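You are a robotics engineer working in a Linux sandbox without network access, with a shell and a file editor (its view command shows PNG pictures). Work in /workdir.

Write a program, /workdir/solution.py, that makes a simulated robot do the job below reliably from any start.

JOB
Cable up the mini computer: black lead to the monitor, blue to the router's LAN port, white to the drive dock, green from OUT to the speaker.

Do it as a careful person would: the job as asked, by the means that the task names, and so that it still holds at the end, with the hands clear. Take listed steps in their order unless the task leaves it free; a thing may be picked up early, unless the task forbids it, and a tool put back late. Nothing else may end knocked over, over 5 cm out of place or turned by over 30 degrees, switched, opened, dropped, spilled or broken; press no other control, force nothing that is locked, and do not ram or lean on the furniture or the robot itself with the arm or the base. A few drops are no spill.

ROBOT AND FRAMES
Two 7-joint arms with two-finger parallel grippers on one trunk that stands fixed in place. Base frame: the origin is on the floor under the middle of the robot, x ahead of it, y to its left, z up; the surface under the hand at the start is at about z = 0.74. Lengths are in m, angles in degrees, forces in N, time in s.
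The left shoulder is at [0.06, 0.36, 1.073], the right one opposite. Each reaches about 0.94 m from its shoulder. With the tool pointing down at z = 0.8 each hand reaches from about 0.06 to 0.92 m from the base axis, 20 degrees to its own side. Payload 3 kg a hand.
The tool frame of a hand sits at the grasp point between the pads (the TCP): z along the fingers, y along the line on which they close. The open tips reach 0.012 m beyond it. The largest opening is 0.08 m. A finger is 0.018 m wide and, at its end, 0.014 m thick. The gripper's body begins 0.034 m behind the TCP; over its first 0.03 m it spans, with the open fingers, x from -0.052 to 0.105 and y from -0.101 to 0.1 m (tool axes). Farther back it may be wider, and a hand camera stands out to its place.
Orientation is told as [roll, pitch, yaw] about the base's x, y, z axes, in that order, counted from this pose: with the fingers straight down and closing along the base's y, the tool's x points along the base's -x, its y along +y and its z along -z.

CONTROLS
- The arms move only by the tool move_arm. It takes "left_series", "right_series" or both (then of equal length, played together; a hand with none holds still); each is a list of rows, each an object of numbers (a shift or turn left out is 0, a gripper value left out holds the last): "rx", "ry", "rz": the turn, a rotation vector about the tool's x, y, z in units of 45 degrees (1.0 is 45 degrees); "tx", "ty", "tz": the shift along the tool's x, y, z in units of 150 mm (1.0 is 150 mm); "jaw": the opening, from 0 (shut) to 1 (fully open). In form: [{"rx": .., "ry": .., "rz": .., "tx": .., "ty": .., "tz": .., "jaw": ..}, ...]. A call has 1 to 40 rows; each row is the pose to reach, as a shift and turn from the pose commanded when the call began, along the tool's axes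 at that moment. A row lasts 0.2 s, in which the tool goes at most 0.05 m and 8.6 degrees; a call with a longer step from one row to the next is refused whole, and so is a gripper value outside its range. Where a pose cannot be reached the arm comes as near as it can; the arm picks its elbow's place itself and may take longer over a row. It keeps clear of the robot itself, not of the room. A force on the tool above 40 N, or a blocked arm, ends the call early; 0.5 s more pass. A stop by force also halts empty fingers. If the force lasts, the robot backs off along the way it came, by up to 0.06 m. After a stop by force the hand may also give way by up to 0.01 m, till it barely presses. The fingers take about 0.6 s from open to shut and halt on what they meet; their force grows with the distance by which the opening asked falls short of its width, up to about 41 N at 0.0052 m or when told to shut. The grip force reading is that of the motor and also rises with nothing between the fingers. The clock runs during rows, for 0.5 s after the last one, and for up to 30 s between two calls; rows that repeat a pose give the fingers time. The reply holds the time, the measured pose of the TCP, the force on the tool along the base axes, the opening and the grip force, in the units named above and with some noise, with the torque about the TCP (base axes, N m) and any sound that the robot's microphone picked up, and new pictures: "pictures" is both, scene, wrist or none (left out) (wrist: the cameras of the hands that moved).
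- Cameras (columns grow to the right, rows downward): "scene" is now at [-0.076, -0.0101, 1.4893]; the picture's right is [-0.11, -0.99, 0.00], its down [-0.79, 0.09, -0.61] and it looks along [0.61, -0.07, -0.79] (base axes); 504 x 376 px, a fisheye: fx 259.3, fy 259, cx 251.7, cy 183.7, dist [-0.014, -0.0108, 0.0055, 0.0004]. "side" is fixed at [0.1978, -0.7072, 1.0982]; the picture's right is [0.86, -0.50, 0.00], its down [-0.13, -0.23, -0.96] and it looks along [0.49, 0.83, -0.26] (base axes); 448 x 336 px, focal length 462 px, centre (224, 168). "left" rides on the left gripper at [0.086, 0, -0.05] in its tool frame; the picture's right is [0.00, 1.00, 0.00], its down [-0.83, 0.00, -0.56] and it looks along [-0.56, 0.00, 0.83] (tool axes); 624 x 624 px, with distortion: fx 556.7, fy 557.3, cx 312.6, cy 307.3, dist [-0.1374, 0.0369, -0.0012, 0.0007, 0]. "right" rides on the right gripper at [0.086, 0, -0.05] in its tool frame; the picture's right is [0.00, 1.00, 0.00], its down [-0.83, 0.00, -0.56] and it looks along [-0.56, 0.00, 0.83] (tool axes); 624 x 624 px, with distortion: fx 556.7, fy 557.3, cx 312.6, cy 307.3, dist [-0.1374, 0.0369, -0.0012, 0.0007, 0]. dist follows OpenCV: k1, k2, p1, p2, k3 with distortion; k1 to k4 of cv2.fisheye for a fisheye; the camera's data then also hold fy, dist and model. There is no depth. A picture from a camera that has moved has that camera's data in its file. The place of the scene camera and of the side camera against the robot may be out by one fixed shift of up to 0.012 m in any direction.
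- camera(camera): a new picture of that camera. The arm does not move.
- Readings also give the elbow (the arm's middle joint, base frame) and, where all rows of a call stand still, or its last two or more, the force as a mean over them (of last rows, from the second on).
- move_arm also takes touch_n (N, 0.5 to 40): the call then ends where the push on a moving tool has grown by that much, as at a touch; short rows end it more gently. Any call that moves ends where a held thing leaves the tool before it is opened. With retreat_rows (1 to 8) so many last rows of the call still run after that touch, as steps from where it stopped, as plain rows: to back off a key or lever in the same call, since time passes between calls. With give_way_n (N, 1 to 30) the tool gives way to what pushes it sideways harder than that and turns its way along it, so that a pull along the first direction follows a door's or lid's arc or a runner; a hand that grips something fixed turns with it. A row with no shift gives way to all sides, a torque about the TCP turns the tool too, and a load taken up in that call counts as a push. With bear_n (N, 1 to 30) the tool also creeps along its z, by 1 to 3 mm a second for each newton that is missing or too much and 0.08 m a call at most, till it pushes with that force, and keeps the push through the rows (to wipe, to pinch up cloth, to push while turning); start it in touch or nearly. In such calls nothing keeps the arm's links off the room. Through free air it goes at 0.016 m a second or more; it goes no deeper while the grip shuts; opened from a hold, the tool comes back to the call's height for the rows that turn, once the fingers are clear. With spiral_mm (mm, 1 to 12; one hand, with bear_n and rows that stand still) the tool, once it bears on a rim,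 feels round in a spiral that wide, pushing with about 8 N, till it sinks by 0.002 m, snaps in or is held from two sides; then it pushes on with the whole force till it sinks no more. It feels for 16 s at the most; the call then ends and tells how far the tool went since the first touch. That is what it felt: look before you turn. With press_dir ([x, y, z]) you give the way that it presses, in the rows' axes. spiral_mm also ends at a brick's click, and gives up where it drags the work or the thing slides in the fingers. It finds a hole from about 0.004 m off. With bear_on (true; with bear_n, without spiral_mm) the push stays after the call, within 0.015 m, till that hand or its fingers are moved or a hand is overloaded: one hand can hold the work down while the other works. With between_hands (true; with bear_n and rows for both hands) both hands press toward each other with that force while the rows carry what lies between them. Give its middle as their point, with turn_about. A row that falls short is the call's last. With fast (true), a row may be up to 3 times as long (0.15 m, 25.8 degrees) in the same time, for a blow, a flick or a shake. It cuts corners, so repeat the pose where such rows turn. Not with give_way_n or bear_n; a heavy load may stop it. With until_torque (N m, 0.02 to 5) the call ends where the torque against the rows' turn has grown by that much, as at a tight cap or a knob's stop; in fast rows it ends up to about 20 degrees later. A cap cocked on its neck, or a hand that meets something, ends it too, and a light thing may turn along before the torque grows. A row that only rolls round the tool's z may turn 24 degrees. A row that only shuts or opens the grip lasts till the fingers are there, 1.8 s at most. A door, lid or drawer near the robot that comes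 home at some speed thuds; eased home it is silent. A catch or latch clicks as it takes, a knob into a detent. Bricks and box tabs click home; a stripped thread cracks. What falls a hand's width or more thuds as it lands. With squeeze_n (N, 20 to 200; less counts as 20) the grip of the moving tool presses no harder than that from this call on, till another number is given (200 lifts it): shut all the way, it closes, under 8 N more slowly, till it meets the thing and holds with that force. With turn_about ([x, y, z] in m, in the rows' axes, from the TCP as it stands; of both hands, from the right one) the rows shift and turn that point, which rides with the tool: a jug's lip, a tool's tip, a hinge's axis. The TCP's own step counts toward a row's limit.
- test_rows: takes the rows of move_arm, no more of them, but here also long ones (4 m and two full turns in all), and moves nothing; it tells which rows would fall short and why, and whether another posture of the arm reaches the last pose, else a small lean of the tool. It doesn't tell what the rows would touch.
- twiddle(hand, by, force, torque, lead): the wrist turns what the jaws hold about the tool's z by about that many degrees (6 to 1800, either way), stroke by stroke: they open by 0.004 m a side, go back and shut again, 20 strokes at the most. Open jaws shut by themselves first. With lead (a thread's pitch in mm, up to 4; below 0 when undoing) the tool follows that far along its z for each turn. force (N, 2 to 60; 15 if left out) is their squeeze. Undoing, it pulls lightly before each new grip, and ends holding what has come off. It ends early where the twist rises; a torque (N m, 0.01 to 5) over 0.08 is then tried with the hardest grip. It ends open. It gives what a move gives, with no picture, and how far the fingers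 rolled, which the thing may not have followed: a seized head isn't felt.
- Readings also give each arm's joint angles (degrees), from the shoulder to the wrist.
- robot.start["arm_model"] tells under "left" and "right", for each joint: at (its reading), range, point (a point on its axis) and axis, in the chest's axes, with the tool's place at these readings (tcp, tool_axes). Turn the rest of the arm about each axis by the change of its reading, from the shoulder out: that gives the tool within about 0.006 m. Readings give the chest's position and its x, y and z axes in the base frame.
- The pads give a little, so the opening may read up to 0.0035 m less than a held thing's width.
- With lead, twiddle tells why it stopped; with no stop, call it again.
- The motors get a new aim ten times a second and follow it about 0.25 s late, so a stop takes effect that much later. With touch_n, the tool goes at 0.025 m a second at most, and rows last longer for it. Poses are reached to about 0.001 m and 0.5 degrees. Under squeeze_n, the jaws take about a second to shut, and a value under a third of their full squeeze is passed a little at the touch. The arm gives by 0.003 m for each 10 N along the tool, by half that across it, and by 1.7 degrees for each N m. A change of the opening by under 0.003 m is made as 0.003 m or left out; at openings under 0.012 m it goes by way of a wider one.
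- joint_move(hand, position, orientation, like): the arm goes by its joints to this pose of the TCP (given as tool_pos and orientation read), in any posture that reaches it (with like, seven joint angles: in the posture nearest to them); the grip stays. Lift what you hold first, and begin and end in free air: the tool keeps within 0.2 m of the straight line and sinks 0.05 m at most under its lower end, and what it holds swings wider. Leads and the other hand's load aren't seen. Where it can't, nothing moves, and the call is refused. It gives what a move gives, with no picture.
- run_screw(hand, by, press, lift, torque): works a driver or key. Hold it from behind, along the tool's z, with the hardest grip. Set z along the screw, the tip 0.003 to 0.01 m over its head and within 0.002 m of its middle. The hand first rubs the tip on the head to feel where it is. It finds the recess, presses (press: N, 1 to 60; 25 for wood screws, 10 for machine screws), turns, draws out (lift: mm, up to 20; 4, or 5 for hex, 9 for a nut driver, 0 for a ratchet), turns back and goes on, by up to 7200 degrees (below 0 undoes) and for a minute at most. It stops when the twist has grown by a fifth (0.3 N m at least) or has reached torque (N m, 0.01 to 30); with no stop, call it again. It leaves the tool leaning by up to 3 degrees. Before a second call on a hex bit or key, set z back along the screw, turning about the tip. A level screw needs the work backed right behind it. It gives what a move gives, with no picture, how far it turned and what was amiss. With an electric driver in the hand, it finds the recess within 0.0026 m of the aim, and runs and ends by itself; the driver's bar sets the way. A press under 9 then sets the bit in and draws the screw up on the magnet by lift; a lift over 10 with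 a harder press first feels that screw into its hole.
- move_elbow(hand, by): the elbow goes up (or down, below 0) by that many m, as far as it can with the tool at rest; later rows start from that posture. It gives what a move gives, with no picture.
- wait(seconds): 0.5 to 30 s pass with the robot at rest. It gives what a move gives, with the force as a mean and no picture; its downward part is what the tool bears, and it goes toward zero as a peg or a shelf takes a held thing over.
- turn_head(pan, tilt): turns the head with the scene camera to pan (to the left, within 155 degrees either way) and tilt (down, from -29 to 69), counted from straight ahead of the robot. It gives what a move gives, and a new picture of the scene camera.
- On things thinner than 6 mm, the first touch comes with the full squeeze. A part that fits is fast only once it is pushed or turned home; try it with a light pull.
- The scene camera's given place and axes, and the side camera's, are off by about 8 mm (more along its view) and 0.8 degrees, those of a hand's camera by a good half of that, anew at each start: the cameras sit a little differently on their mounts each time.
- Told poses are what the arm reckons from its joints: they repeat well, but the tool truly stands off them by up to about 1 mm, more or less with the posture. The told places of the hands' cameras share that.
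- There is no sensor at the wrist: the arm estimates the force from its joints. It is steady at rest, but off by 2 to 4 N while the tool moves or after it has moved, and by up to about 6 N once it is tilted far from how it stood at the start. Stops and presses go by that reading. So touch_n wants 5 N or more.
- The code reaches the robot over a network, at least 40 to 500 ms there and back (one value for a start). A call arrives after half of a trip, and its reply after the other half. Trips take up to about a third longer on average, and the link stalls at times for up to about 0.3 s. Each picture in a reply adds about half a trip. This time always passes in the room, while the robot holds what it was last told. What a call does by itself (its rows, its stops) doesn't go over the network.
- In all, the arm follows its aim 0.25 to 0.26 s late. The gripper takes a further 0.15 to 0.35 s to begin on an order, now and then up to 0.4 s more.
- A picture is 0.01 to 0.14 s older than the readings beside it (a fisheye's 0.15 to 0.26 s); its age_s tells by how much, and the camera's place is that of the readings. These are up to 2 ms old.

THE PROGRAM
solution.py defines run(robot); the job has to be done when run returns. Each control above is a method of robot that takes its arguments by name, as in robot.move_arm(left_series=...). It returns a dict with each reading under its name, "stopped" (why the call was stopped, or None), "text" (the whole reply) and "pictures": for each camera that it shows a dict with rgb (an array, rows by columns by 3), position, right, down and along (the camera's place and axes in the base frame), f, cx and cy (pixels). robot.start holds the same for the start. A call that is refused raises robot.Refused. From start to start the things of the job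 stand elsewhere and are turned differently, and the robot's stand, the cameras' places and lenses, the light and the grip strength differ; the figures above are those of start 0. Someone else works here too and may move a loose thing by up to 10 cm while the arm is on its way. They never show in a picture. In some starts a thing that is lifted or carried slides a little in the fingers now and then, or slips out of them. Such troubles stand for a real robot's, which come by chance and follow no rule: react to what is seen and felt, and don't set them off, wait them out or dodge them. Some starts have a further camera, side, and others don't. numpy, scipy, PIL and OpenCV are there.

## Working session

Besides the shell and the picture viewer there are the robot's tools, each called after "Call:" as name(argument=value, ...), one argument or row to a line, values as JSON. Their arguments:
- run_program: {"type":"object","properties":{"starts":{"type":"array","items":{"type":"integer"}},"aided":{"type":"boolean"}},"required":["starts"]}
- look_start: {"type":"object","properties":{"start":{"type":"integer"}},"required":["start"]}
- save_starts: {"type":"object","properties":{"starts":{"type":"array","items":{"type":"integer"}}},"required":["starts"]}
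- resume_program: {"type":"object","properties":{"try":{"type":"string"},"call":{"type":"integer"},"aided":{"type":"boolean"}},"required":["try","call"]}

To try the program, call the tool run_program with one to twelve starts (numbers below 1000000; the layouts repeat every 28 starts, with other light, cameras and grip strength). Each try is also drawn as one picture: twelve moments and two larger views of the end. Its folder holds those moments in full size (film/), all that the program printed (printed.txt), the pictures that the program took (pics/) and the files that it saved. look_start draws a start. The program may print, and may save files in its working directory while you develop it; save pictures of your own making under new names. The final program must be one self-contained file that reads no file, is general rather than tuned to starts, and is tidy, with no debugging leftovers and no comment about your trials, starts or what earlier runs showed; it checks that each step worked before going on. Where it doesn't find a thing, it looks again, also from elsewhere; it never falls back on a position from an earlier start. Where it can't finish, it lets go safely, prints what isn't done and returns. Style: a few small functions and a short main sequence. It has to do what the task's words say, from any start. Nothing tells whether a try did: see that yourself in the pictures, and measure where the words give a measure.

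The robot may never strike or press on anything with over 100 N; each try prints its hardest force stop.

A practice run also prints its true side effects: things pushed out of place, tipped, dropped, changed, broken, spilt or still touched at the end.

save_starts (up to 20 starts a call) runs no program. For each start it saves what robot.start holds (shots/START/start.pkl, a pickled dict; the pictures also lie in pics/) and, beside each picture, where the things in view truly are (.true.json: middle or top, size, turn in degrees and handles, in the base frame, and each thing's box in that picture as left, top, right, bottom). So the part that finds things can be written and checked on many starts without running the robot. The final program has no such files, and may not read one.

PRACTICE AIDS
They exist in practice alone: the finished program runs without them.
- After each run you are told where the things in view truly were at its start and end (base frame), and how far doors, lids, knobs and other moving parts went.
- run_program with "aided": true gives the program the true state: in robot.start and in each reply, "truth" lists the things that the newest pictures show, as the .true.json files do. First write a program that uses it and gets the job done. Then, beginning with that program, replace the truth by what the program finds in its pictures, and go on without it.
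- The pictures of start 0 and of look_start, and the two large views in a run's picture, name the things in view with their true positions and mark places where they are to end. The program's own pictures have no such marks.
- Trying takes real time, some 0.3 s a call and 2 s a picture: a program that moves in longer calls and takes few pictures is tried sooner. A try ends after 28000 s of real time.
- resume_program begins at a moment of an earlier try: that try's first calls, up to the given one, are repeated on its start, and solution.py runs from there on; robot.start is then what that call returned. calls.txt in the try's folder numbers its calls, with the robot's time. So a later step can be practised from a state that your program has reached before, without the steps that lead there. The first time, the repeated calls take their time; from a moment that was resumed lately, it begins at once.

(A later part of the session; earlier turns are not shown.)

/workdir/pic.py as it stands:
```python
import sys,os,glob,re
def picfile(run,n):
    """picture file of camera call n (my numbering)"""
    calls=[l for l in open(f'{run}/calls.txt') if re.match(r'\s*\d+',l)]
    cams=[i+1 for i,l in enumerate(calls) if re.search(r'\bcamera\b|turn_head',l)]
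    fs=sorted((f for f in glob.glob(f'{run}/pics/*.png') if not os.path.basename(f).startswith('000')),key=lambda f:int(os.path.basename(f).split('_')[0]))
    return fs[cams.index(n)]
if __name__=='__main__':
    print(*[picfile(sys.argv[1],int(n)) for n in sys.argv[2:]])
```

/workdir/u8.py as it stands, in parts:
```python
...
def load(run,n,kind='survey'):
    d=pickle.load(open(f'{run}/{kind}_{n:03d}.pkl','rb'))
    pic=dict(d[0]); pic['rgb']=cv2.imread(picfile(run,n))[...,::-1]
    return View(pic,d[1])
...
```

Call:
run_program(
  starts=[1014,1011,1017,1018,1019,1020,1021,1022],
  aided=true,
)

```text
start 1014: the program ran to its end; ended at 871 s after 482 calls; force stops 0; side effects: none; picture: runs/021_start1014/film.png
truly, at the start (base frame, m): black lead middle [0.69, 0.311, 0.749]; black plug middle [0.706, 0.166, 0.752], turned 178.0 degrees; black plug middle [0.664, 0.168, 0.752], turned 178.0 degrees; blue lead middle [0.614, 0.313, 0.749]; blue plug middle [0.63, 0.167, 0.753], turned 178.0 degrees; blue plug middle [0.588, 0.168, 0.753], turned 178.0 degrees; white lead middle [0.599, -0.136, 0.748]; white plug middle [0.625, 0.008, 0.751], turned -2.0 degrees; white plug middle [0.583, 0.009, 0.751], turned -2.0 degrees; green lead middle [0.675, -0.138, 0.748]; green plug middle [0.701, 0.008, 0.751], turned -2.0 degrees; green plug middle [0.659, 0.009, 0.751], turned -2.0 degrees; speaker middle [0.803, -0.213, 0.821], turned -92.0 degrees; door lever middle [0.389, 0.672, 1.021], turned to -0.0 degrees (shut 0.0, open 40.0); small monitor middle [0.823, 0.394, 0.837], turned -92.0 degrees; drive dock middle [0.807, -0.083, 0.807], turned -92.0 degrees
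truly, at the end (base frame, m): black lead middle [0.649, 0.277, 0.76]; black plug middle [0.755, 0.151, 0.78], turned -94.0 degrees; black plug middle [0.762, 0.396, 0.78], turned -91.0 degrees; blue lead middle [0.619, 0.159, 0.761]; blue plug middle [0.758, 0.224, 0.78], turned -91.0 degrees; blue plug middle [0.755, 0.116, 0.78], turned -92.0 degrees; white lead middle [0.614, -0.016, 0.759]; white plug middle [0.746, -0.081, 0.78], turned -92.0 degrees; white plug middle [0.752, 0.082, 0.78], turned -91.0 degrees; green lead middle [0.65, -0.081, 0.763]; green plug middle [0.753, 0.048, 0.78], turned -91.0 degrees; green plug middle [0.745, -0.211, 0.78], turned -92.0 degrees; door lever middle [0.389, 0.672, 1.021], turned to -0.0 degrees (shut 0.0, open 40.0)
truly, parts that move: door lever turns from 0 (shut) to 40 (open) degrees: -0 at the start, -0 to -0 on the way, -0 at the end
Trying again, blue lead to router LAN: the blue plug is not between the fingers.
Trying again, blue lead to router LAN: the blue plug is not between the fingers.
Trying again, blue lead to router LAN: the blue plug is not between the fingers.
Trying again, blue lead to computer NET: the left arm did not get there (out of reach).
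Trying again, blue lead to computer NET: the blue plug is not between the fingers.
All four leads are plugged in at both ends.

start 1011: the program ran to its end; ended at 675 s after 396 calls; force stops 0; side effects: none; picture: runs/021_start1011/film.png
truly, at the start (base frame, m): black lead middle [0.731, 0.407, 0.749]; black plug middle [0.752, 0.263, 0.752], turned 180.0 degrees; black plug middle [0.71, 0.263, 0.752], turned 180.0 degrees; blue lead middle [0.655, 0.407, 0.749]; blue plug middle [0.676, 0.261, 0.753], turned 180.0 degrees; blue plug middle [0.634, 0.261, 0.753], turned 180.0 degrees; white lead middle [0.654, -0.043, 0.748]; white plug middle [0.676, 0.102, 0.751], turned 0.0 degrees; white plug middle [0.634, 0.102, 0.751], turned 0.0 degrees; green lead middle [0.73, -0.043, 0.748]; green plug middle [0.752, 0.104, 0.751], turned 0.0 degrees; green plug middle [0.71, 0.104, 0.751], turned 0.0 degrees; door lever middle [0.389, 0.722, 1.021], turned to -0.0 degrees (shut 0.0, open 40.0); speaker middle [0.861, -0.113, 0.821], turned -90.0 degrees
truly, at the end (base frame, m): black lead middle [0.699, 0.375, 0.76]; black plug middle [0.8, 0.249, 0.779], turned -94.0 degrees; black plug middle [0.8, 0.494, 0.78], turned -88.0 degrees; blue lead middle [0.66, 0.281, 0.758]; blue plug middle [0.802, 0.322, 0.78], turned -90.0 degrees; blue plug middle [0.803, 0.215, 0.78], turned -92.0 degrees; white lead middle [0.665, 0.076, 0.759]; white plug middle [0.8, 0.017, 0.78], turned -89.0 degrees; white plug middle [0.8, 0.179, 0.78], turned -87.0 degrees; green lead middle [0.704, 0.014, 0.763]; green plug middle [0.803, 0.146, 0.78], turned -90.0 degrees; green plug middle [0.803, -0.113, 0.78], turned -90.0 degrees; door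 lever middle [0.389, 0.722, 1.021], turned to -0.0 degrees (shut 0.0, open 40.0)
truly, parts that move: door lever turns from 0 (shut) to 40 (open) degrees: -0 at the start, -0 to -0 on the way, -0 at the end
Trying again, black lead to computer VIDEO: the black plug is not between the fingers.
Trying again, blue lead to computer NET: the blue plug is not between the fingers.
All four leads are plugged in at both ends.

start 1017: the program ran to its end; ended at 706 s after 397 calls; force stops 0; side effects: none; picture: runs/021_start1017/film.png
truly, at the start (base frame, m): black lead middle [0.724, 0.311, 0.749]; black plug middle [0.743, 0.166, 0.752], turned 179.0 degrees; black plug middle [0.701, 0.167, 0.752], turned 179.0 degrees; blue lead middle [0.648, 0.311, 0.749]; blue plug middle [0.667, 0.165, 0.753], turned 179.0 degrees; blue plug middle [0.625, 0.165, 0.753], turned 179.0 degrees; white lead middle [0.642, -0.138, 0.748]; white plug middle [0.665, 0.006, 0.751], turned -1.0 degrees; white plug middle [0.623, 0.006, 0.751], turned -1.0 degrees; green lead middle [0.718, -0.139, 0.748]; green plug middle [0.741, 0.008, 0.751], turned -1.0 degrees; green plug middle [0.699, 0.008, 0.751], turned -1.0 degrees; door lever middle [0.389, 0.672, 1.021], turned to -0.0 degrees (shut 0.0, open 40.0); speaker middle [0.848, -0.211, 0.821], turned -91.0 degrees; small monitor middle [0.854, 0.396, 0.837], turned -91.0 degrees; router middle [0.853, 0.246, 0.816], turned -91.0 degrees
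truly, at the end (base frame, m): black lead middle [0.682, 0.275, 0.761]; black plug middle [0.792, 0.151, 0.78], turned -93.0 degrees; black plug middle [0.793, 0.397, 0.78], turned -89.0 degrees; blue lead middle [0.652, 0.188, 0.758]; blue plug middle [0.794, 0.225, 0.78], turned -90.0 degrees; blue plug middle [0.793, 0.118, 0.78], turned -92.0 degrees; white lead middle [0.654, -0.019, 0.759]; white plug middle [0.788, -0.081, 0.78], turned -89.0 degrees; white plug middle [0.79, 0.082, 0.78], turned -89.0 degrees; green lead middle [0.693, -0.082, 0.764]; green plug middle [0.793, 0.049, 0.78], turned -90.0 degrees; green plug middle [0.79, -0.209, 0.78], turned -91.0 degrees; door lever middle [0.389, 0.672, 1.021], turned to -0.0 degrees (shut 0.0, open 40.0)
truly, parts that move: door lever turns from 0 (shut) to 40 (open) degrees: -0 at the start, -0 to -0 on the way, -0 at the end
Trying again, black lead to monitor: the black plug is not between the fingers.
Trying again, black lead to monitor: the fingers came down on something.
Trying again, blue lead to computer NET: the blue plug is not between the fingers.
Trying again, blue lead to computer NET: the blue plug is not between the fingers.
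All four leads are plugged in at both ends.

start 1018: the program ran to its end; ended at 781 s after 450 calls; force stops 0; side effects: none; picture: runs/021_start1018/film.png
truly, at the start (base frame, m): black lead middle [0.662, 0.249, 0.749]; black plug middle [0.684, 0.105, 0.752], turned -180.0 degrees; black plug middle [0.642, 0.104, 0.752], turned -180.0 degrees; blue lead middle [0.586, 0.248, 0.749]; blue plug middle [0.608, 0.102, 0.753], turned -180.0 degrees; blue plug middle [0.566, 0.102, 0.753], turned -180.0 degrees; white lead middle [0.589, -0.202, 0.748]; white plug middle [0.609, -0.057, 0.751], turned 0.0 degrees; white plug middle [0.567, -0.057, 0.751], turned 0.0 degrees; green lead middle [0.665, -0.201, 0.748]; green plug middle [0.685, -0.054, 0.751], turned 0.0 degrees; green plug middle [0.643, -0.054, 0.751], turned 0.0 degrees; door lever middle [0.389, 0.572, 1.021], turned to -0.0 degrees (shut 0.0, open 40.0); speaker middle [0.795, -0.27, 0.821], turned -90.0 degrees; drive dock middle [0.794, -0.14, 0.807], turned -90.0 degrees; router middle [0.792, 0.187, 0.816], turned -90.0 degrees
truly, at the end (base frame, m): black lead middle [0.623, 0.213, 0.761]; black plug middle [0.733, 0.091, 0.78], turned -91.0 degrees; black plug middle [0.73, 0.336, 0.78], turned -88.0 degrees; blue lead middle [0.606, 0.154, 0.759]; blue plug middle [0.733, 0.164, 0.78], turned -89.0 degrees; blue plug middle [0.735, 0.057, 0.78], turned -92.0 degrees; white lead middle [0.599, -0.082, 0.759]; white plug middle [0.734, -0.141, 0.78], turned -89.0 degrees; white plug middle [0.733, 0.022, 0.78], turned -87.0 degrees; green lead middle [0.638, -0.144, 0.764]; green plug middle [0.736, -0.012, 0.78], turned -90.0 degrees; green plug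 middle [0.738, -0.27, 0.78], turned -90.0 degrees; door lever middle [0.389, 0.572, 1.021], turned to -0.0 degrees (shut 0.0, open 40.0); small monitor middle [0.791, 0.337, 0.837], turned -90.0 degrees; speaker middle [0.796, -0.27, 0.821], turned -90.0 degrees
truly, parts that move: door lever turns from 0 (shut) to 40 (open) degrees: -0 at the start, -0 to -0 on the way, -0 at the end
Trying again, black lead to monitor: the black plug is not between the fingers.
Trying again, black lead to monitor: the black plug is not between the fingers.
Trying again, black lead to computer VIDEO: the black plug is not between the fingers.
Trying again, blue lead to router LAN: the blue plug is not between the fingers.
Trying again, green lead to speaker: the right arm did not get there (out of reach).
Trying again, green lead to speaker: the right arm did not get there (out of reach).
Trying again, green lead to speaker: the right arm did not get there (out of reach).
Trying again, green lead to speaker: the right arm did not get there (out of reach).
All four leads are plugged in at both ends.

start 1019: the program ran to its end; ended at 682 s after 392 calls; force stops 0; side effects: none; picture: runs/021_start1019/film.png
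truly, at the start (base frame, m): black lead middle [0.694, 0.293, 0.749]; black plug middle [0.705, 0.147, 0.752], turned 176.0 degrees; black plug middle [0.663, 0.15, 0.752], turned 176.0 degrees; blue lead middle [0.618, 0.297, 0.749]; blue plug middle [0.629, 0.15, 0.753], turned 176.0 degrees; blue plug middle [0.587, 0.153, 0.753], turned 176.0 degrees; white lead middle [0.588, -0.151, 0.748]; white plug middle [0.618, -0.009, 0.751], turned -4.0 degrees; white plug middle [0.576, -0.006, 0.751], turned -4.0 degrees; green lead middle [0.664, -0.156, 0.748]; green plug middle [0.694, -0.011, 0.751], turned -4.0 degrees; green plug middle [0.652, -0.008, 0.751], turned -4.0 degrees; speaker middle [0.789, -0.235, 0.821], turned -94.0 degrees; door lever middle [0.389, 0.622, 1.021], turned to -0.0 degrees (shut 0.0, open 40.0); drive dock middle [0.797, -0.105, 0.807], turned -94.0 degrees; small monitor middle [0.829, 0.371, 0.837], turned -94.0 degrees
truly, at the end (base frame, m): black lead middle [0.659, 0.261, 0.762]; black plug middle [0.753, 0.13, 0.78], turned -96.0 degrees; black plug middle [0.768, 0.374, 0.78], turned -90.0 degrees; blue lead middle [0.615, 0.172, 0.758]; blue plug middle [0.759, 0.204, 0.78], turned -93.0 degrees; blue plug middle [0.752, 0.096, 0.78], turned -95.0 degrees; white lead middle [0.606, -0.032, 0.759]; white plug middle [0.737, -0.102, 0.78], turned -94.0 degrees; white plug middle [0.748, 0.061, 0.78], turned -92.0 degrees; green lead middle [0.642, -0.098, 0.764]; green plug middle [0.748, 0.027, 0.78], turned -93.0 degrees; green plug middle [0.731, -0.231, 0.78], turned -94.0 degrees; door lever middle [0.389, 0.622, 1.021], turned to -0.0 degrees (shut 0.0, open 40.0)
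truly, parts that move: door lever turns from 0 (shut) to 40 (open) degrees: -0 at the start, -0 to -0 on the way, -0 at the end
Trying again, blue lead to router LAN: the blue plug is not between the fingers.
Trying again, blue lead to router LAN: the blue plug is not between the fingers.
Trying again, green lead to speaker: the green plug is not between the fingers.
All four leads are plugged in at both ends.

start 1020: the program ran to its end; ended at 663 s after 359 calls; force stops 0; side effects: none; picture: runs/021_start1020/film.png
truly, at the start (base frame, m): black lead middle [0.721, 0.225, 0.749]; black plug middle [0.726, 0.079, 0.752], turned 174.0 degrees; black plug middle [0.684, 0.084, 0.752], turned 174.0 degrees; blue lead middle [0.645, 0.233, 0.749]; blue plug middle [0.65, 0.085, 0.753], turned 174.0 degrees; blue plug middle [0.608, 0.09, 0.753], turned 174.0 degrees; white lead middle [0.595, -0.214, 0.748]; white plug middle [0.632, -0.073, 0.751], turned -6.0 degrees; white plug middle [0.591, -0.068, 0.751], turned -6.0 degrees; green lead middle [0.671, -0.222, 0.748]; green plug middle [0.708, -0.079, 0.751], turned -6.0 degrees; green plug middle [0.667, -0.074, 0.751], turned -6.0 degrees; speaker middle [0.793, -0.306, 0.821], turned -96.0 degrees; door lever middle [0.389, 0.572, 1.021], turned to -0.0 degrees (shut 0.0, open 40.0); drive dock middle [0.807, -0.177, 0.807], turned -96.0 degrees; mini computer middle [0.825, -0.013, 0.777], turned -96.0 degrees
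truly, at the end (base frame, m): black lead middle [0.683, 0.196, 0.761]; black plug middle [0.773, 0.059, 0.78], turned -98.0 degrees; black plug middle [0.8, 0.303, 0.78], turned -95.0 degrees; blue lead middle [0.638, 0.107, 0.758]; blue plug middle [0.782, 0.132, 0.78], turned -96.0 degrees; blue plug middle [0.771, 0.025, 0.78], turned -97.0 degrees; white lead middle [0.619, -0.096, 0.759]; white plug middle [0.747, -0.171, 0.78], turned -96.0 degrees; white plug middle [0.765, -0.009, 0.78], turned -96.0 degrees; green lead middle [0.651, -0.162, 0.763]; green plug middle [0.764, -0.042, 0.78], turned -97.0 degrees; green plug middle [0.735, -0.3, 0.78], turned -97.0 degrees; door lever middle [0.389, 0.572, 1.021], turned to -0.0 degrees (shut 0.0, open 40.0); speaker middle [0.793, -0.306, 0.821], turned -96.0 degrees
truly, parts that move: door lever turns from 0 (shut) to 40 (open) degrees: -0 at the start, -0 to -0 on the way, -0 at the end; door turns from 0 (shut) to 100 (open) degrees: -0 at the start, -0 to -0 on the way, -0 at the end
Trying again, black lead to monitor: the black plug is not between the fingers.
Trying again, blue lead to router LAN: the blue plug is not between the fingers.
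All four leads are plugged in at both ends.

start 1021: the program ran to its end; ended at 700 s after 416 calls; force stops 0; side effects: none; picture: runs/021_start1021/film.png
truly, at the start (base frame, m): black lead middle [0.725, 0.398, 0.749]; black plug middle [0.73, 0.252, 0.752], turned 174.0 degrees; black plug middle [0.689, 0.256, 0.752], turned 174.0 degrees; blue lead middle [0.65, 0.406, 0.749]; blue plug middle [0.655, 0.258, 0.753], turned 174.0 degrees; blue plug middle [0.613, 0.263, 0.753], turned 174.0 degrees; white lead middle [0.601, -0.041, 0.748]; white plug middle [0.637, 0.1, 0.751], turned -6.0 degrees; white plug middle [0.596, 0.105, 0.751], turned -6.0 degrees; green lead middle [0.676, -0.049, 0.748]; green plug middle [0.713, 0.094, 0.751], turned -6.0 degrees; green plug middle [0.671, 0.099, 0.751], turned -6.0 degrees; speaker middle [0.798, -0.133, 0.821], turned -96.0 degrees; door lever middle [0.389, 0.722, 1.021], turned to -0.0 degrees (shut 0.0, open 40.0); drive dock middle [0.812, -0.004, 0.807], turned -96.0 degrees; small monitor middle [0.864, 0.47, 0.837], turned -96.0 degrees
truly, at the end (base frame, m): black lead middle [0.681, 0.366, 0.761]; black plug middle [0.777, 0.233, 0.78], turned -98.0 degrees; black plug middle [0.804, 0.476, 0.78], turned -94.0 degrees; blue lead middle [0.642, 0.282, 0.758]; blue plug middle [0.787, 0.306, 0.78], turned -96.0 degrees; blue plug middle [0.776, 0.198, 0.78], turned -96.0 degrees; white lead middle [0.625, 0.077, 0.759]; white plug middle [0.752, 0.003, 0.78], turned -96.0 degrees; white plug middle [0.77, 0.164, 0.78], turned -96.0 degrees; green lead middle [0.655, 0.01, 0.763]; green plug middle [0.768, 0.131, 0.78], turned -96.0 degrees; green plug middle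 [0.741, -0.127, 0.78], turned -97.0 degrees; door lever middle [0.389, 0.722, 1.021], turned to -0.0 degrees (shut 0.0, open 40.0)
truly, parts that move: door lever turns from 0 (shut) to 40 (open) degrees: -0 at the start, -0 to -0 on the way, -0 at the end
Trying again, black lead to monitor: the black plug is not between the fingers.
Trying again, black lead to computer VIDEO: the black plug is not between the fingers.
Trying again, black lead to computer VIDEO: the black plug is not between the fingers.
Trying again, blue lead to router LAN: the blue plug is not between the fingers.
All four leads are plugged in at both ends.

start 1022: the program ran to its end; ended at 997 s after 500 calls; force stops 0; side effects: none; picture: runs/021_start1022/film.png
truly, at the start (base frame, m): black lead middle [0.693, 0.303, 0.749]; black plug middle [0.719, 0.16, 0.752], turned -178.0 degrees; black plug middle [0.677, 0.159, 0.752], turned -178.0 degrees; blue lead middle [0.617, 0.301, 0.749]; blue plug middle [0.643, 0.156, 0.753], turned -178.0 degrees; blue plug middle [0.601, 0.154, 0.753], turned -178.0 degrees; white lead middle [0.631, -0.148, 0.748]; white plug middle [0.648, -0.003, 0.751], turned 2.0 degrees; white plug middle [0.606, -0.005, 0.751], turned 2.0 degrees; green lead middle [0.707, -0.146, 0.748]; green plug middle [0.723, 0.001, 0.751], turned 2.0 degrees; green plug middle [0.682, 0.0, 0.751], turned 2.0 degrees; door lever middle [0.389, 0.622, 1.021], turned to -0.0 degrees (shut 0.0, open 40.0); small monitor middle [0.82, 0.395, 0.837], turned -88.0 degrees; router middle [0.825, 0.245, 0.816], turned -88.0 degrees; speaker middle [0.839, -0.212, 0.821], turned -88.0 degrees
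truly, at the end (base frame, m): black lead middle [0.653, 0.266, 0.761]; black plug middle [0.768, 0.147, 0.78], turned -92.0 degrees; black plug middle [0.76, 0.392, 0.78], turned -86.0 degrees; blue lead middle [0.628, 0.177, 0.758]; blue plug middle [0.767, 0.22, 0.78], turned -88.0 degrees; blue plug middle [0.772, 0.112, 0.78], turned -89.0 degrees; white lead middle [0.638, -0.027, 0.76]; white plug middle [0.775, -0.084, 0.78], turned -88.0 degrees; white plug middle [0.77, 0.078, 0.781], turned -88.0 degrees; green lead middle [0.678, -0.09, 0.763]; green plug middle [0.774, 0.044, 0.78], turned -88.0 degrees; green plug middle [0.781, -0.214, 0.78], turned -89.0 degrees; door lever middle [0.389, 0.622, 1.021], turned to -0.0 degrees (shut 0.0, open 40.0)
truly, parts that move: door lever turns from 0 (shut) to 40 (open) degrees: -0 at the start, -0 to -0 on the way, -0 at the end
Trying again, black lead to monitor: the black plug is not between the fingers.
Trying again, black lead to monitor: the black plug is not between the fingers.
Trying again, black lead to monitor: the black plug is not between the fingers.
Trying again, black lead to monitor: the black plug is not between the fingers.
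Trying again, black lead to monitor: the fingers came down on something.
Trying again, black lead to computer VIDEO: the black plug is not between the fingers.
All four leads are plugged in at both ends.
```

```bash
cd /workdir; awk '/> connect green speaker/{f=1} f' runs/021_start1018/log.txt | head -75 | cut -c1-210
```

```text
> connect green speaker
   #341 t=590 r 8 (-199.4 -76.0 251.2 | -0.1 4.9 -0.1) F [ 1.5 -2.8 -2.4] gap 30.0   ['hardest press of base, trunk or arm so far: 53 N'] j [ 40  -8 114  28]
  survey #342 green(-100.6 -85.1 5.5|-0 0 89) green(-58.4 -85.1 5.5|-0 0 90)
  = choose_grasp right firm cost 2.0 (-102.0 -100.5 18.4 | -5.8 -29.9 92.1) open 19.6 strain 0.76
  = choose_grasp right loose cost 18.5 (-61.0 -85.1 17.8 | -12.0 0.0 89.6) open 20.3 strain 0.83
   #343 t=594 r 9 (-111.2 -86.3 99.2 | -0.1 -0.1 14.1) F [ 0.2 -2.3 -1.7] gap 30.0   ['hardest press of base, trunk or arm so far: 53 N'] j [ 35  -8 105   9]
   #345 t=598 r 14 (-101.7 -101.7 90.1 | 0.0 -8.1 89.3) F [ 0.2 -1.8 -0.8] gap 30.0   ['hardest press of base, trunk or arm so far: 53 N'] j [ 13  12 108 -67]
  survey #346 green(-101.9 -84.7 5.5|-0 -0 90) green(-59.8 -84.6 5.5|-0 -0 90)
  = choose_grasp right firm cost 1.6 (-102.9 -100.0 18.0 | -4.7 -29.9 92.0) open 19.5 strain 0.76
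> take right green
   #347 t=601 r 8 (-102.7 -99.7 63.0 | -4.5 -29.8 92.1) F [ 0.2 -2.5 -1. ] gap 19.2   ['hardest press of base, trunk or arm so far: 53 N'] j [ -7  32 113 -96]
   #348 t=602 r 2 (-102.5 -100.3 55.6 | -4.5 -30.2 91.5) F [-0.6 -2.2 -0.5] gap 19.2   ['hardest press of base, trunk or arm so far: 53 N'] j [ -7  32 113 -97]
   #349 t=605 r 11 (-102.9 -99.7 18.5 | -4.9 -29.9 92.2) F [ 0.7 -1.3 -0.8] gap 19.2 7  ['hardest press of base, trunk or arm so far: 53 N'] j [ -6  31 111 -98]
   #350 t=606 r 3 (-103.0 -99.7 18.5 | -4.8 -29.9 92.2) F [ 0.6 -1.1 -0.7] gap 10.2   ['hardest press of base, trunk or arm so far: 53 N'] j [ -6  31 111 -98]
   #351 t=608 r 4 (-116.5 -99.8 47.2 | -4.8 -29.9 92.1) F [ 1.7 -1.5 -1.2] gap 10.2   ['hardest press of base, trunk or arm so far: 53 N'] j [ -8  33 116 -97]
> insert right speaker
   #352 t=611 r 14 (-124.9 -68.6 57.2 | -4.6 -30.1 2.6) F [ 2.8 -1.6 -0.6] gap 10.2   ['hardest press of base, trunk or arm so far: 53 N'] j [ 82 -45 115  -4]
   #353 t=614 r 12 (-115.9 -294.2 60.8 | -4.6 -29.8 2.2) F [ 0.7 -1.1 -0.4] gap 10.2   ['hardest press of base, trunk or arm so far: 53 N'] j [ 16   5 128 -43]
   #354 t=616 r 4 (-84.6 -324.7 78.0 | -0.2 -28.1 0.1) F [ 0.4 -1.4 -1.1] gap 10.2   ['hardest press of base, trunk or arm so far: 53 N'] j [ 16  -1 125 -44]
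   #356 t=618 r 4 (-85.4 -265.4 78.7 | 0.1 -28.0 -0.1) F [ 1.1 -2.3 -0.1] gap 10.2   ['hardest press of base, trunk or arm so far: 53 N'] j [ 33 -12 124 -35]
  = see_socket ('speaker', '(0.2 0.3 0.2 | 0.0 0.0 0.0)')
   #358 t=619 r 4 (-114.6 -293.9 54.1 | -4.5 -29.9 2.1) F [ 2.  -0.7 -0.8] gap 10.2   ['hardest press of base, trunk or arm so far: 53 N'] j [ 17   4 129 -38]
   #359 t=621 r 6 (-125.3 -294.0 58.8 | -3.7 0.0 2.0) F [ 1.7 -1.5 -1. ] gap 10.2   ['hardest press of base, trunk or arm so far: 53 N'] j [ 54 -43 120 -18]
  fit hand #360 change (2.6 1.1 -0.2 | -5.8 -0.4 -0.0) score 0.94 (first 0.94 of 1)
  = see_in_hand (22.1 1.1 -27.5 | -1.9 29.6 -0.1)
   #361 t=624 r 9 (-61.2 -296.0 47.1 | 2.3 -29.4 -1.3) F [-0.1 -1.7 -1.2] gap 10.2   ['hardest press of base, trunk or arm so far: 53 N'] j [  5  14 103 -98]
   #362 t=625 r 2 (-52.7 -296.6 47.1 | 2.3 -29.4 -1.3) F [ 0.1 -2.4  0.5] gap 10.2   ['hardest press of base, trunk or arm so far: 53 N'] j [   1   20  100 -101]
   #363 t=626 r 2 (-49.7 -295.8 47.4 | 1.8 -29.5 -0.5) F [-0.3 -2.  -0.4] gap 10.2   ['hardest press of base, trunk or arm so far: 53 N'] j [   0   21   99 -103]
   #364 t=631 r 22 (-27.7 -296.1 47.2 | 1.8 -29.3 -0.8) F [-1.  -0.7  0.2] gap 10.2 22 TOUCH ['heard: snap', 'hardest press of base, trunk or arm so far: 53 N'] j [  -6   29   90 -112]
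   #365 t=632 r 3 (-28.4 -296.4 46.8 | 1.9 -30.0 -0.8) F [ 7.3 -1.1 -1.4] gap 10.2 15  ['hardest press of base, trunk or arm so far: 53 N'] j [  -5   27   92 -108]
   #366 t=633 r 2 (-28.5 -296.3 46.9 | 1.8 -29.9 -0.8) F [ 3.4 -1.4 -1.2] gap 10.2   ['hardest press of base, trunk or arm so far: 53 N'] j [  -5   27   92 -109]
  = push_home (True, 'SNAP', '(4.1 -0.0 0.0 | -0.3 -0.3 0.1)')
   #367 t=635 r 3 (-29.5 -296.3 46.8 | 1.8 -29.9 -0.8) F [ 1.5 -1.  -0.2] gap 15.0   ['hardest press of base, trunk or arm so far: 53 N'] j [  -5   27   92 -108]
   #368 t=636 r 5 (-55.1 -296.7 96.6 | 1.8 -30.0 -0.8) F [ 1.2 -1.4 -0.8] gap 15.0   ['hardest press of base, trunk or arm so far: 53 N'] j [  -8   30  101 -109]
   #369 t=638 r 12 (-109.3 -295.9 123.4 | 1.2 -18.4 -0.5) F [ 1.  -1.8 -1.6] gap 30.0   ['hardest press of base, trunk or arm so far: 53 N'] j [  -2   18   95 -150]
!! see_seated #369 the right arm did not get there (out of reach)
> recover left
> recover right
   #370 t=640 r 13 (-121.8 -305.5 138.5 | 1.2 -18.0 -0.5) F [ 0.7 -2.3 -0.8] gap 30.0   ['hardest press of base, trunk or arm so far: 53 N'] j [   0   13   97 -157]
   #371 t=640 r 6 (-125.2 -306.5 148.1 | 1.3 -18.4 -0.1) F [ 0.6 -1.4 -1.6] gap 30.0   ['hardest press of base, trunk or arm so far: 53 N'] j [  -1   14   99 -157]
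   #372 t=641 r 12 (-131.4 -311.6 154.1 | 1.3 -18.4 -0.1) F [ 1.5 -1.5 -1.5] gap 30.0   ['hardest press of base, trunk or arm so far: 53 N'] j [  -2   15  100 -158]
   #373 t=642 r 10 (-131.2 -311.3 154.0 | 1.3 -18.4 -0.1) F [ 1.6 -1.4 -1.7] gap 30.0   ['hardest press of base, trunk or arm so far: 53 N'] j [  -2   15  100 -158]
!! see_seated #373 the right arm did not get there (out of reach)
> recover left
> recover right
   #374 t=644 r 11 (-139.1 -316.7 160.3 | 1.3 -18.4 0.0) F [ 1.3 -1.7 -0.7] gap 30.0   ['hardest press of base, trunk or arm so far: 53 N'] j [  -3   16  102 -158]
   #375 t=644 r 6 (-140.9 -316.9 168.7 | 1.3 -18.4 -0.1) F [ 1.5 -1.2 -1. ] gap 30.0   ['hardest press of base, trunk or arm so far: 53 N'] j [  -4   16  103 -159]
   #376 t=645 r 11 (-147.9 -323.5 174.7 | 1.7 -18.5 -0.3) F [-0.  -1.3  0.2] gap 30.0   ['hardest press of base, trunk or arm so far: 53 N'] j [  -6   17  104 -160]
   #377 t=646 r 10 (-147.9 -322.8 174.5 | 1.7 -18.5 -0.2) F [ 0.8 -2.2  0. ] gap 30.0   ['hardest press of base, trunk or arm so far: 53 N'] j [  -6   17  104 -160]
!! see_seated #377 the right arm did not get there (out of reach)
> recover left
> recover right
   #378 t=647 r 11 (-154.8 -327.7 179.9 | 1.7 -18.5 -0.2) F [ 0.8 -1.8 -1.1] gap 30.0   ['hardest press of base, trunk or arm so far: 53 N'] j [  -7   18  106 -161]
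   #379 t=648 r 5 (-158.6 -328.1 188.8 | 1.8 -19.0 -0.2) F [ 1.8 -1.6 -1.9] gap 30.0   ['hardest press of base, trunk or arm so far: 53 N'] j [  -8   19  107 -161]
   #380 t=649 r 10 (-161.6 -330.5 191.1 | 1.8 -19.0 -0.2) F [ 1.8 -1.1 -1.7] gap 30.0   ['hardest press of base, trunk or arm so far: 53 N'] j [  -9   20  108 -161]
   #381 t=650 r 10 (-161.4 -330.4 189.9 | 1.8 -19.0 -0.2) F [ 1.5 -1.9 -1.1] gap 30.0   ['hardest press of base, trunk or arm so far: 53 N'] j [  -9   20  108 -161]
!! see_seated #381 the right arm did not get there (out of reach)
> recover left
> recover right
   #382 t=651 r 10 (-165.3 -332.8 193.0 | 1.8 -19.0 -0.2) F [ 2.4 -1.3 -1.6] gap 30.0   ['hardest press of base, trunk or arm so far: 53 N'] j [ -10   21  109 -161]
   #383 t=652 r 5 (-168.6 -333.0 200.3 | 1.8 -19.5 -0.7) F [ 3.  -1.5 -0.5] gap 30.0   ['hardest press of base, trunk or arm so far: 53 N'] j [ -11   21  110 -160]
   #385 t=659 r 4 (-267.2 -444.3 353.8 | 0.3 0.1 -0.4) F [ 1.  -0.5 -0.7] gap 30.0   ['hardest press of base, trunk or arm so far: 53 N'] j [ 10 -17 138  -2]
   #386 t=662 r 13 (-37.4 -292.7 183.7 | 0.1 9.9 0.2) F [-1.3 -2.7 -1.7] gap 30.0   ['hardest press of base, trunk or arm so far: 53 N'] j [15 -9 92  4]
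  fit seat #387 change (0.8 0.4 0.4 | 0.0 -0.1 0.3) score 0.86 (first 0.86 of 7)
  = see_seated ('(0.8 0.4 0.4 | 0.0 -0.1 0.3)', 'TRUE tip 14.0 of 13.5 (speaker face 0.3)')
> connect green computer OUT
   #388 t=665 r 12 (-199.1 -76.5 250.9 | -0.2 4.8 -0.4) F [-0.1 -2.  -1.8] gap 30.0   ['hardest press of base, trunk or arm so far: 53 N'] j [ 32   0 114  30]
  survey #389 green(-59.4 -85.8 5.5|-0 -0 76)
  = choose_grasp right loose cost 19.5 (-62.0 -85.2 17.8 | -12.0 0.0 75.6) open 20.3 strain 0.83
   #390 t=669 r 10 (-69.7 -84.7 98.1 | 0.0 0.2 0.6) F [-0.3 -1.3 -2. ] gap 30.0   ['hardest press of base, trunk or arm so far: 53 N'] j [29 -3 95 23]
   #392 t=673 r 16 (-64.1 -101.1 89.9 | 0.1 -8.1 75.5) F [ 0.1 -1.5 -1.1] gap 30.0   ['hardest press of base, trunk or arm so far: 53 N'] j [ 10  15 100 -51]
  survey #393 green(-60.3 -85.6 5.5|-0 -0 76)
  = choose_grasp right loose cost 18.7 (-62.8 -85.0 17.8 | -12.0 0.0 75.8) open 20.3 strain 0.83
> take right green
   #394 t=676 r 8 (-63.3 -85.0 63.3 | -12.0 -0.1 76.1) F [ 0.1 -1.6 -1.8] gap 20.1   ['hardest press of base, trunk or arm so far: 53 N'] j [ 23   4 100 -34]
```

```bash
cd /workdir && grep -B22 -A10 'did not get there' runs/021_start1014/log.txt | cut -c1-210; python3 brief.py runs/021_* | grep -E '==|AGAIN|nosnap|spiral|<#|END'
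```

```text
  fit seat #195 change (0.0 0.5 -0.1 | -0.1 0.2 -0.2) score 0.87 (first 0.87 of 6)
  = see_seated ('(0.0 0.5 -0.1 | -0.1 0.2 -0.2)', 'TRUE tip 12.1 of 12.0 (router face 1.1)')
> connect blue computer NET
   #196 t=342 l 8 (-205.8 76.5 256.7 | 0.1 5.0 0.3) F [ 0.5  1.8 -1.3] gap 30.2    j [ 34 -14 122  18]
  survey #197 blue(-32.7 135.7 7.5|-90 0 -1)
  = choose_grasp left loose cost 25.5 (-40.5 137.5 21.1 | -8.0 0.0 23.8) open 39.4 strain 0.84
  = choose_grasp left loose cost 25.5 (-40.5 137.5 21.1 | -8.0 0.0 23.8) open 39.4 strain 0.84
   #198 t=351 l 20 (-19.3 64.3 188.8 | -0.2 -0.1 98.5) F [ 0.2  1.8 -1.4] gap 30.2    j [ 35 -23  84 105]
   #200 t=356 l 17 (-53.1 126.2 96.2 | -0.2 -7.9 23.7) F [-0.6  1.  -2.1] gap 30.2    j [ 25 -12 105  34]
  survey #201 blue(-33.1 134.8 7.5|0 0 -1)
  = choose_grasp left firm cost 21.8 (-42.5 136.2 20.1 | -6.2 -14.9 0.6) open 24.0 strain 0.79
> take left blue
   #202 t=360 l 10 (-42.4 136.1 65.3 | -5.9 -14.9 0.7) F [-0.7  0.3 -1. ] gap 24.1    j [ 11   2 109   3]
   #203 t=361 l 2 (-42.3 136.4 58.1 | -6.7 -14.8 0.9) F [ 0.5  1.2 -0.2] gap 24.1    j [ 10   2 108   2]
   #204 t=364 l 11 (-42.4 136.6 20.2 | -5.9 -14.9 0.7) F [-0.8  0.6 -1.1] gap 24.1 7   j [ 10   2 106   2]
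   #205 t=366 l 3 (-42.4 136.6 20.5 | -5.9 -15.0 0.2) F [-0.1  0.1  0.4] gap 14.0    j [ 10   2 106   2]
   #206 t=368 l 7 (-124.2 136.0 49.3 | -5.9 -14.9 0.2) F [ 1.2  1.1 -1.3] gap 14.0    j [ 10   4 126   2]
> insert left computer NET
   #207 t=369 l 2 (-119.4 135.4 57.3 | -6.0 -14.8 1.5) F [-0.8  0.4 -1.6] gap 14.0    j [ 11   2 125   4]
   #208 t=371 l 6 (-108.3 35.1 60.9 | -6.4 -15.0 2.2) F [ 3.1  4.6 -3.2] gap 14.0    j [ 26  -3 118  16]
   #209 t=373 l 4 (-85.5 60.6 78.0 | -0.0 -28.2 -0.4) F [ 0.1 -0.1 -0.7] gap 14.0    j [ 39 -19 120  22]
   #211 t=374 l 4 (-82.2 13.4 73.4 | 0.1 -27.6 1.1) F [ 4.8 18.9 -7.2] gap 14.0    j [ 46 -22 115  27]
!! see_socket #211 the left arm did not get there (out of reach)
> recover left
   #212 t=377 l 6 (-127.2 2.4 77.8 | -0.2 -28.0 0.2) F [ 0.6  1.  -0.6] gap 14.0 15  ['heard: pop'] j [ 53 -25 124  28]
   #213 t=380 l 12 (-127.5 2.8 20.0 | -0.1 -15.8 0.3) F [-1.4  0.1 -0.1] gap 14.0 7 TOUCH  j [ 40 -13 116  24]
   #214 t=382 l 3 (-127.5 2.8 20.0 | -0.1 -15.8 0.3) F [-1.3  0.6 -0.8] gap 18.0    j [ 40 -14 116  24]
   #215 t=384 l 5 (-148.8 2.9 70.7 | -0.1 -15.8 0.3) F [ 0.   1.8 -0.4] gap 18.0    j [ 44 -17 122  25]
   #216 t=387 l 14 (-290.1 247.8 354.6 | 0.2 -0.1 1.8) F [ 0.5 -0.1 -2. ] gap 18.0    j [ 34 -28 138  15]
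> recover right
   #217 t=391 l 11 (-205.5 -0.2 257.1 | 0.1 5.0 -0.1) F [-0.5  1.6  0.2] gap 29.9    j [ 45 -18 116  22]
  survey #218 blue(-118.4 4.1 7.1|0 0 3) blue(-78.3 83.0 7.0|0 0 3)
  = choose_grasp left firm cost 0.1 (-123.6 3.9 15.4 | 0.0 -15.0 2.5) open 23.0 strain 0.75
== runs/021_start1011  cal 33 cal 41
  END real 1011 s last seen 0.6/0 0.0/-1 -0.8/0 0.1/0 -0.8/1 -0.6/-1 0.0/0 -0.7/-0
== runs/021_start1014  cal 31 cal 40
    !! see_socket #211 the left arm did not get there (out of reach) <#212 pop>
  END real 1228 s last seen 1.9/0 0.8/1 -0.1/0 0.4/1 -0.2/0 0.7/0 0.3/0 -0.4/-0
== runs/021_start1017  cal 34 cal 28
  END real 996 s last seen 0.4/0 0.7/0 -0.1/1 0.4/0 -0.7/0 -0.0/-1 1.2/0 -1.3/-0
== runs/021_start1018  cal 37 cal 34
  END real 1151 s last seen 0.6/0 0.9/1 -0.3/0 0.4/1 -1.2/1 -0.6/0 0.3/0 -0.8/0
== runs/021_start1019  cal 36 cal 41
  END real 1038 s last seen 1.8/-0 0.6/1 0.4/1 -0.3/0 0.1/1 -0.5/0 2.1/0 -0.4/-0
== runs/021_start1020  cal 35 cal 41
  END real 988 s last seen 0.7/1 0.2/0 -0.4/1 0.5/1 0.6/1 -0.2/-0 2.5/0 0.2/0
== runs/021_start1021  cal 32 cal 39
  END real 1009 s last seen 1.0/1 0.7/-1 -0.7/0 0.2/1 -0.3/1 -0.1/-0 1.2/1 -0.1/-1
== runs/021_start1022  cal 28 cal 39 +shift
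  r computer USB   #352[-0.5 -0.3 1.8 | 3.4 -0.6 0.1]1.00 spiral SNAP
    AGAIN spiral nosnap
    AGAIN spiral nosnap
  END real 1434 s last seen -0.8/0 0.2/-0 -0.6/1 0.3/1 -0.7/1 0.7/-0 1.0/-0 0.5/1
```

```bash
cd /workdir && for r in runs/0*/; do f=$r/log.txt; [ -f $f ] && grep -H -o -E 'hardest press[^]]*' $f | uniq -c; done; grep -n -m1 -B14 -A6 'hardest press' runs/021_start1018/log.txt | cut -c1-220
```

```text
    140 runs/018_start1000//log.txt:hardest press of base, trunk or arm so far: 44 N'
    242 runs/021_start1018//log.txt:hardest press of base, trunk or arm so far: 53 N'
144-   #126 t=206 l 3 (-71.5 91.3 17.2 | 2.6 -20.8 -47.0) F [-1.4 -0.6  1.6] gap 19.2    j [  3  16 112 -12]
145-   #127 t=208 l 6 (-120.1 91.2 46.3 | 2.6 -20.8 -47.0) F [ 0.6  0.7 -1.3] gap 19.2    j [  4  15 124  -9]
146-> insert left computer VIDEO
147-   #128 t=210 l 4 (-119.1 84.0 50.6 | 2.5 -21.1 -27.4) F [ 0.1  1.1 -1.1] gap 19.2    j [ 24  -2 124  11]
148-!! FAULT drop black #128 plug (-99.0 74.5 39.8 | 0.3 -0.1 -26.5)
149-   #129 t=211 l 3 (-118.9 84.4 50.5 | 2.2 -20.7 -27.2) F [-0.6  0.1 -0.5] gap 26.1    j [ 23  -1 124  11]
150-   #130 t=212 l 3 (-118.9 84.4 50.5 | 2.2 -20.7 -27.2) F [-0.4  0.2 -0.8] gap 26.1    j [ 23  -1 124  11]
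151-   #131 t=214 l 3 (-118.8 84.5 50.5 | 2.2 -20.7 -27.2) F [-0.6  0.1 -0.7] gap 0.0    j [ 23  -1 124  11]
152-   #132 t=216 l 5 (-117.2 75.0 55.9 | 1.8 -21.1 -0.4) F [-1.   0.7 -0.5] gap 0.0    j [ 46 -20 122  37]
153-!! insert #132 the black plug is not between the fingers
154-> recover left
155-   #133 t=217 l 3 (-117.3 74.9 55.9 | 1.8 -21.1 -0.4) F [-0.9  0.6 -0.5] gap 15.9    j [ 46 -20 122  37]
156-   #134 t=219 l 5 (-140.8 74.2 105.8 | 1.8 -21.1 -0.4) F [ 1.8  1.2 -1.4] gap 15.9    j [ 52 -25 128  38]
157-   #135 t=222 l 14 (-247.7 293.4 331.1 | 0.1 -2.4 -0.9) F [-0.4 -0.5 -2. ] gap 15.9  stopped in row 13 (left hand): the arm was blocked (forearm on something outside); the commanded pose is now the measured one ['the
158:   #136 t=224 l 2 (-256.7 290.9 328.4 | 0.7 -1.9 -1.4) F [-0.4  0.2 -1.3] gap 15.9  stopped in row 2 (left hand): the arm was blocked (forearm on something outside); the commanded pose is now the measured one ['the l
159-   #138 t=227 l 4 (-260.0 318.1 354.2 | -0.2 -0.1 -0.2) F [-0.8 -1.1 -1.7] gap 15.9   ['hardest press of base, trunk or arm so far: 53 N'] j [  6  -3 139   4]
160-> recover right
161-   #139 t=230 l 11 (-201.1 69.7 253.1 | -0.2 5.2 -0.0) F [ 0.3  0.2 -0.8] gap 30.0   ['hardest press of base, trunk or arm so far: 53 N'] j [ 17  12 119  28]
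162-  survey #140 black(-105.8 76.8 6.0|0 0 -59)
163-  = choose_grasp left firm cost 0.0 (-108.7 81.5 15.4 | 0.0 -15.0 -59.2) open 28.0 strain 0.74
164-   #141 t=235 l 8 (-115.3 71.7 101.3 | 0.2 0.0 15.6) F [-0.8  0.5  0.1] gap 30.0   ['hardest press of base, trunk or arm so far: 53 N'] j [ 20   6 110  44]
```

```bash
cd /workdir && sed -n 157,158p runs/021_start1018/log.txt; grep -n -m1 -B8 -A3 'hardest press' runs/018_start1000/log.txt | cut -c1-400; grep -l 'blocked' runs/*/log.txt; python3 pic.py runs/021_start1018 140; ls runs/021_start1018/film; python3 - <<'E'
import pickle
s=pickle.load(open('/workdir/shots/10/start.pkl','rb'))
print(s['arm_model']['left']); print(s['text'][:1500])
E
```

```text
   #135 t=222 l 14 (-247.7 293.4 331.1 | 0.1 -2.4 -0.9) F [-0.4 -0.5 -2. ] gap 15.9  stopped in row 13 (left hand): the arm was blocked (forearm on something outside); the commanded pose is now the measured one ['the left forearm leant on something, up to 53 N'] j [ 38 -30 140  17]
   #136 t=224 l 2 (-256.7 290.9 328.4 | 0.7 -1.9 -1.4) F [-0.4  0.2 -1.3] gap 15.9  stopped in row 2 (left hand): the arm was blocked (forearm on something outside); the commanded pose is now the measured one ['the left forearm leant on something, up to 54 N', 'hardest press of base, trunk or arm so far: 53 N'] j [ 34 -26 142  16]
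306-   #249 t=460 l 3 (-159.3 66.7 49.4 | -2.1 -15.2 -46.0) F [-0.7 -0.   1. ] gap 21.3    j [ 31   0 119 -46]
307-   #250 t=461 l 3 (-159.3 66.7 49.4 | -2.1 -15.2 -46.0) F [-0.6 -0.   1. ] gap 0.0    j [ 31   0 119 -46]
308-   #251 t=463 l 8 (-115.2 56.1 54.2 | -1.7 -14.8 0.7) F [1.3 0.7 0.8] gap 0.0    j [ 56 -26 110   6]
309-!! insert #251 the blue plug is not between the fingers
310-> recover left
311-   #252 t=465 l 3 (-115.3 56.2 54.2 | -1.7 -14.9 0.6) F [1.3 0.7 0.7] gap 16.0    j [ 56 -26 110   6]
312-   #253 t=467 l 5 (-136.3 56.3 104.9 | -1.7 -14.9 0.7) F [1.1 0.3 0.1] gap 16.0    j [ 62 -31 116   9]
313-   #254 t=469 l 15 (-248.9 257.5 280.8 | -0.4 -4.5 2.0) F [1.5 2.2 1.7] gap 16.0  stopped in row 11 (left hand): the arm was blocked (forearm on something outside); the commanded pose is now the measured one ['the left forearm leant on something, up to 67 N'] j [ 65 -51 140  27]
314:   #255 t=471 l 3 (-252.3 254.9 281.0 | -0.0 -4.3 1.6) F [1.1 1.  1.5] gap 16.0  stopped in row 2 (left hand): the arm was blocked (forearm on something outside); the commanded pose is now the measured one ['the left forearm leant on something, up to 45 N', 'hardest press of base, trunk or arm so far: 44 N'] j [ 60 -45 140  25]
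315-   #257 t=475 l 4 (-292.9 340.4 354.1 | -0.1 0.2 3.1) F [ 0.8 -0.1 -0.5] gap 16.0   ['hardest press of base, trunk or arm so far: 44 N'] j [  1   1 138   2]
316-> recover right
317-   #258 t=479 l 12 (-203.5 55.5 258.4 | 0.3 5.1 -0.0) F [1.6 1.1 0. ] gap 30.0   ['hardest press of base, trunk or arm so far: 44 N'] j [ 15  18 112  30]
runs/018_start1000/log.txt
runs/021_start1018/log.txt
runs/021_start1020/log.txt
runs/021_start1018/pics/168_left.png
00_0s.png
01_30s.png
02_69s.png
03_97s.png
04_144s.png
05_180s.png
06_260s.png
07_324s.png
08_452s.png
09_559s.png
10_733s.png
11_781s.png
{'at': [4.23, -5.26, 1.76, 121.95, 0.17, 63.31, 5.93], 'range': [[-164.0, 164.0], [-99.0, 99.0], [-164.0, 164.0], [6.0, 174.0], [-164.0, 164.0], [-33.0, 179.0], [-209.0, 119.0]], 'point': [[0.06, 0.36, 0.0], [0.06, 0.36, 0.0], [0.0311, 0.3621, 0.3147], [0.1128, 0.3536, 0.3222], [0.4909, 0.3142, 0.2235], [0.4909, 0.3142, 0.2235], [0.5785, 0.3051, 0.1165]], 'axis': [[0.0, 0.0, -1.0], [0.0738, 0.9973, 0.0], [0.0914, -0.0068, -0.9958], [0.1043, 0.9945, 0.0028], [-0.8887, 0.0919, 0.4491], [0.1029, 0.9947, 0.0001], [-0.0001, -0.0001, 1.0]], 'slides': [False, False, False, False, False, False, False], 'tcp': [0.5785, 0.3052, 0.0165], 'tool_axes': [[-1.0, -0.0004, -0.0001], [-0.0004, 1.0, 0.0001], [0.0001, 0.0001, -1.0]]}
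t: 0.0
left_tool_pos: [0.5784, 0.3051, 1.0894]
left_orientation: [0.0, 0.0, 0.0]
left_contact_force: [0.0, 0.0, 0.0]
left_torque: [0.0, 0.0, 0.0]
left_finger_gap: 0.08
left_gripper_force: 0.1
left_joint angles: [4.2, -5.3, 1.8, 121.9, 0.2, 63.3, 5.9]
left_elbow: [0.1131, 0.354, 1.3952]
right_tool_pos: [0.5134, -0.2023, 1.0511]
right_orientation: [0.0, 0.0, -0.1]
right_contact_force: [0.0, 0.0, 0.0]
right_torque: [0.0, 0.0, 0.0]
right_finger_gap: 0.08
right_gripper_force: 0.0
right_joint angles: [13.6, -10.2, 5.4, 133.3, 1.1, 56.9, 18.4]
right_elbow: [0.0819, -0.3469, 1.3989]
chest position: [0.0001, -0.0, 1.0729]
chest axes: [[1.0, 0.0, 0.0], [0.0, 1.0, 0.0], [0.0, 0.0, 1.0]]
head pan, tilt: [-6.1, 33.5]
```

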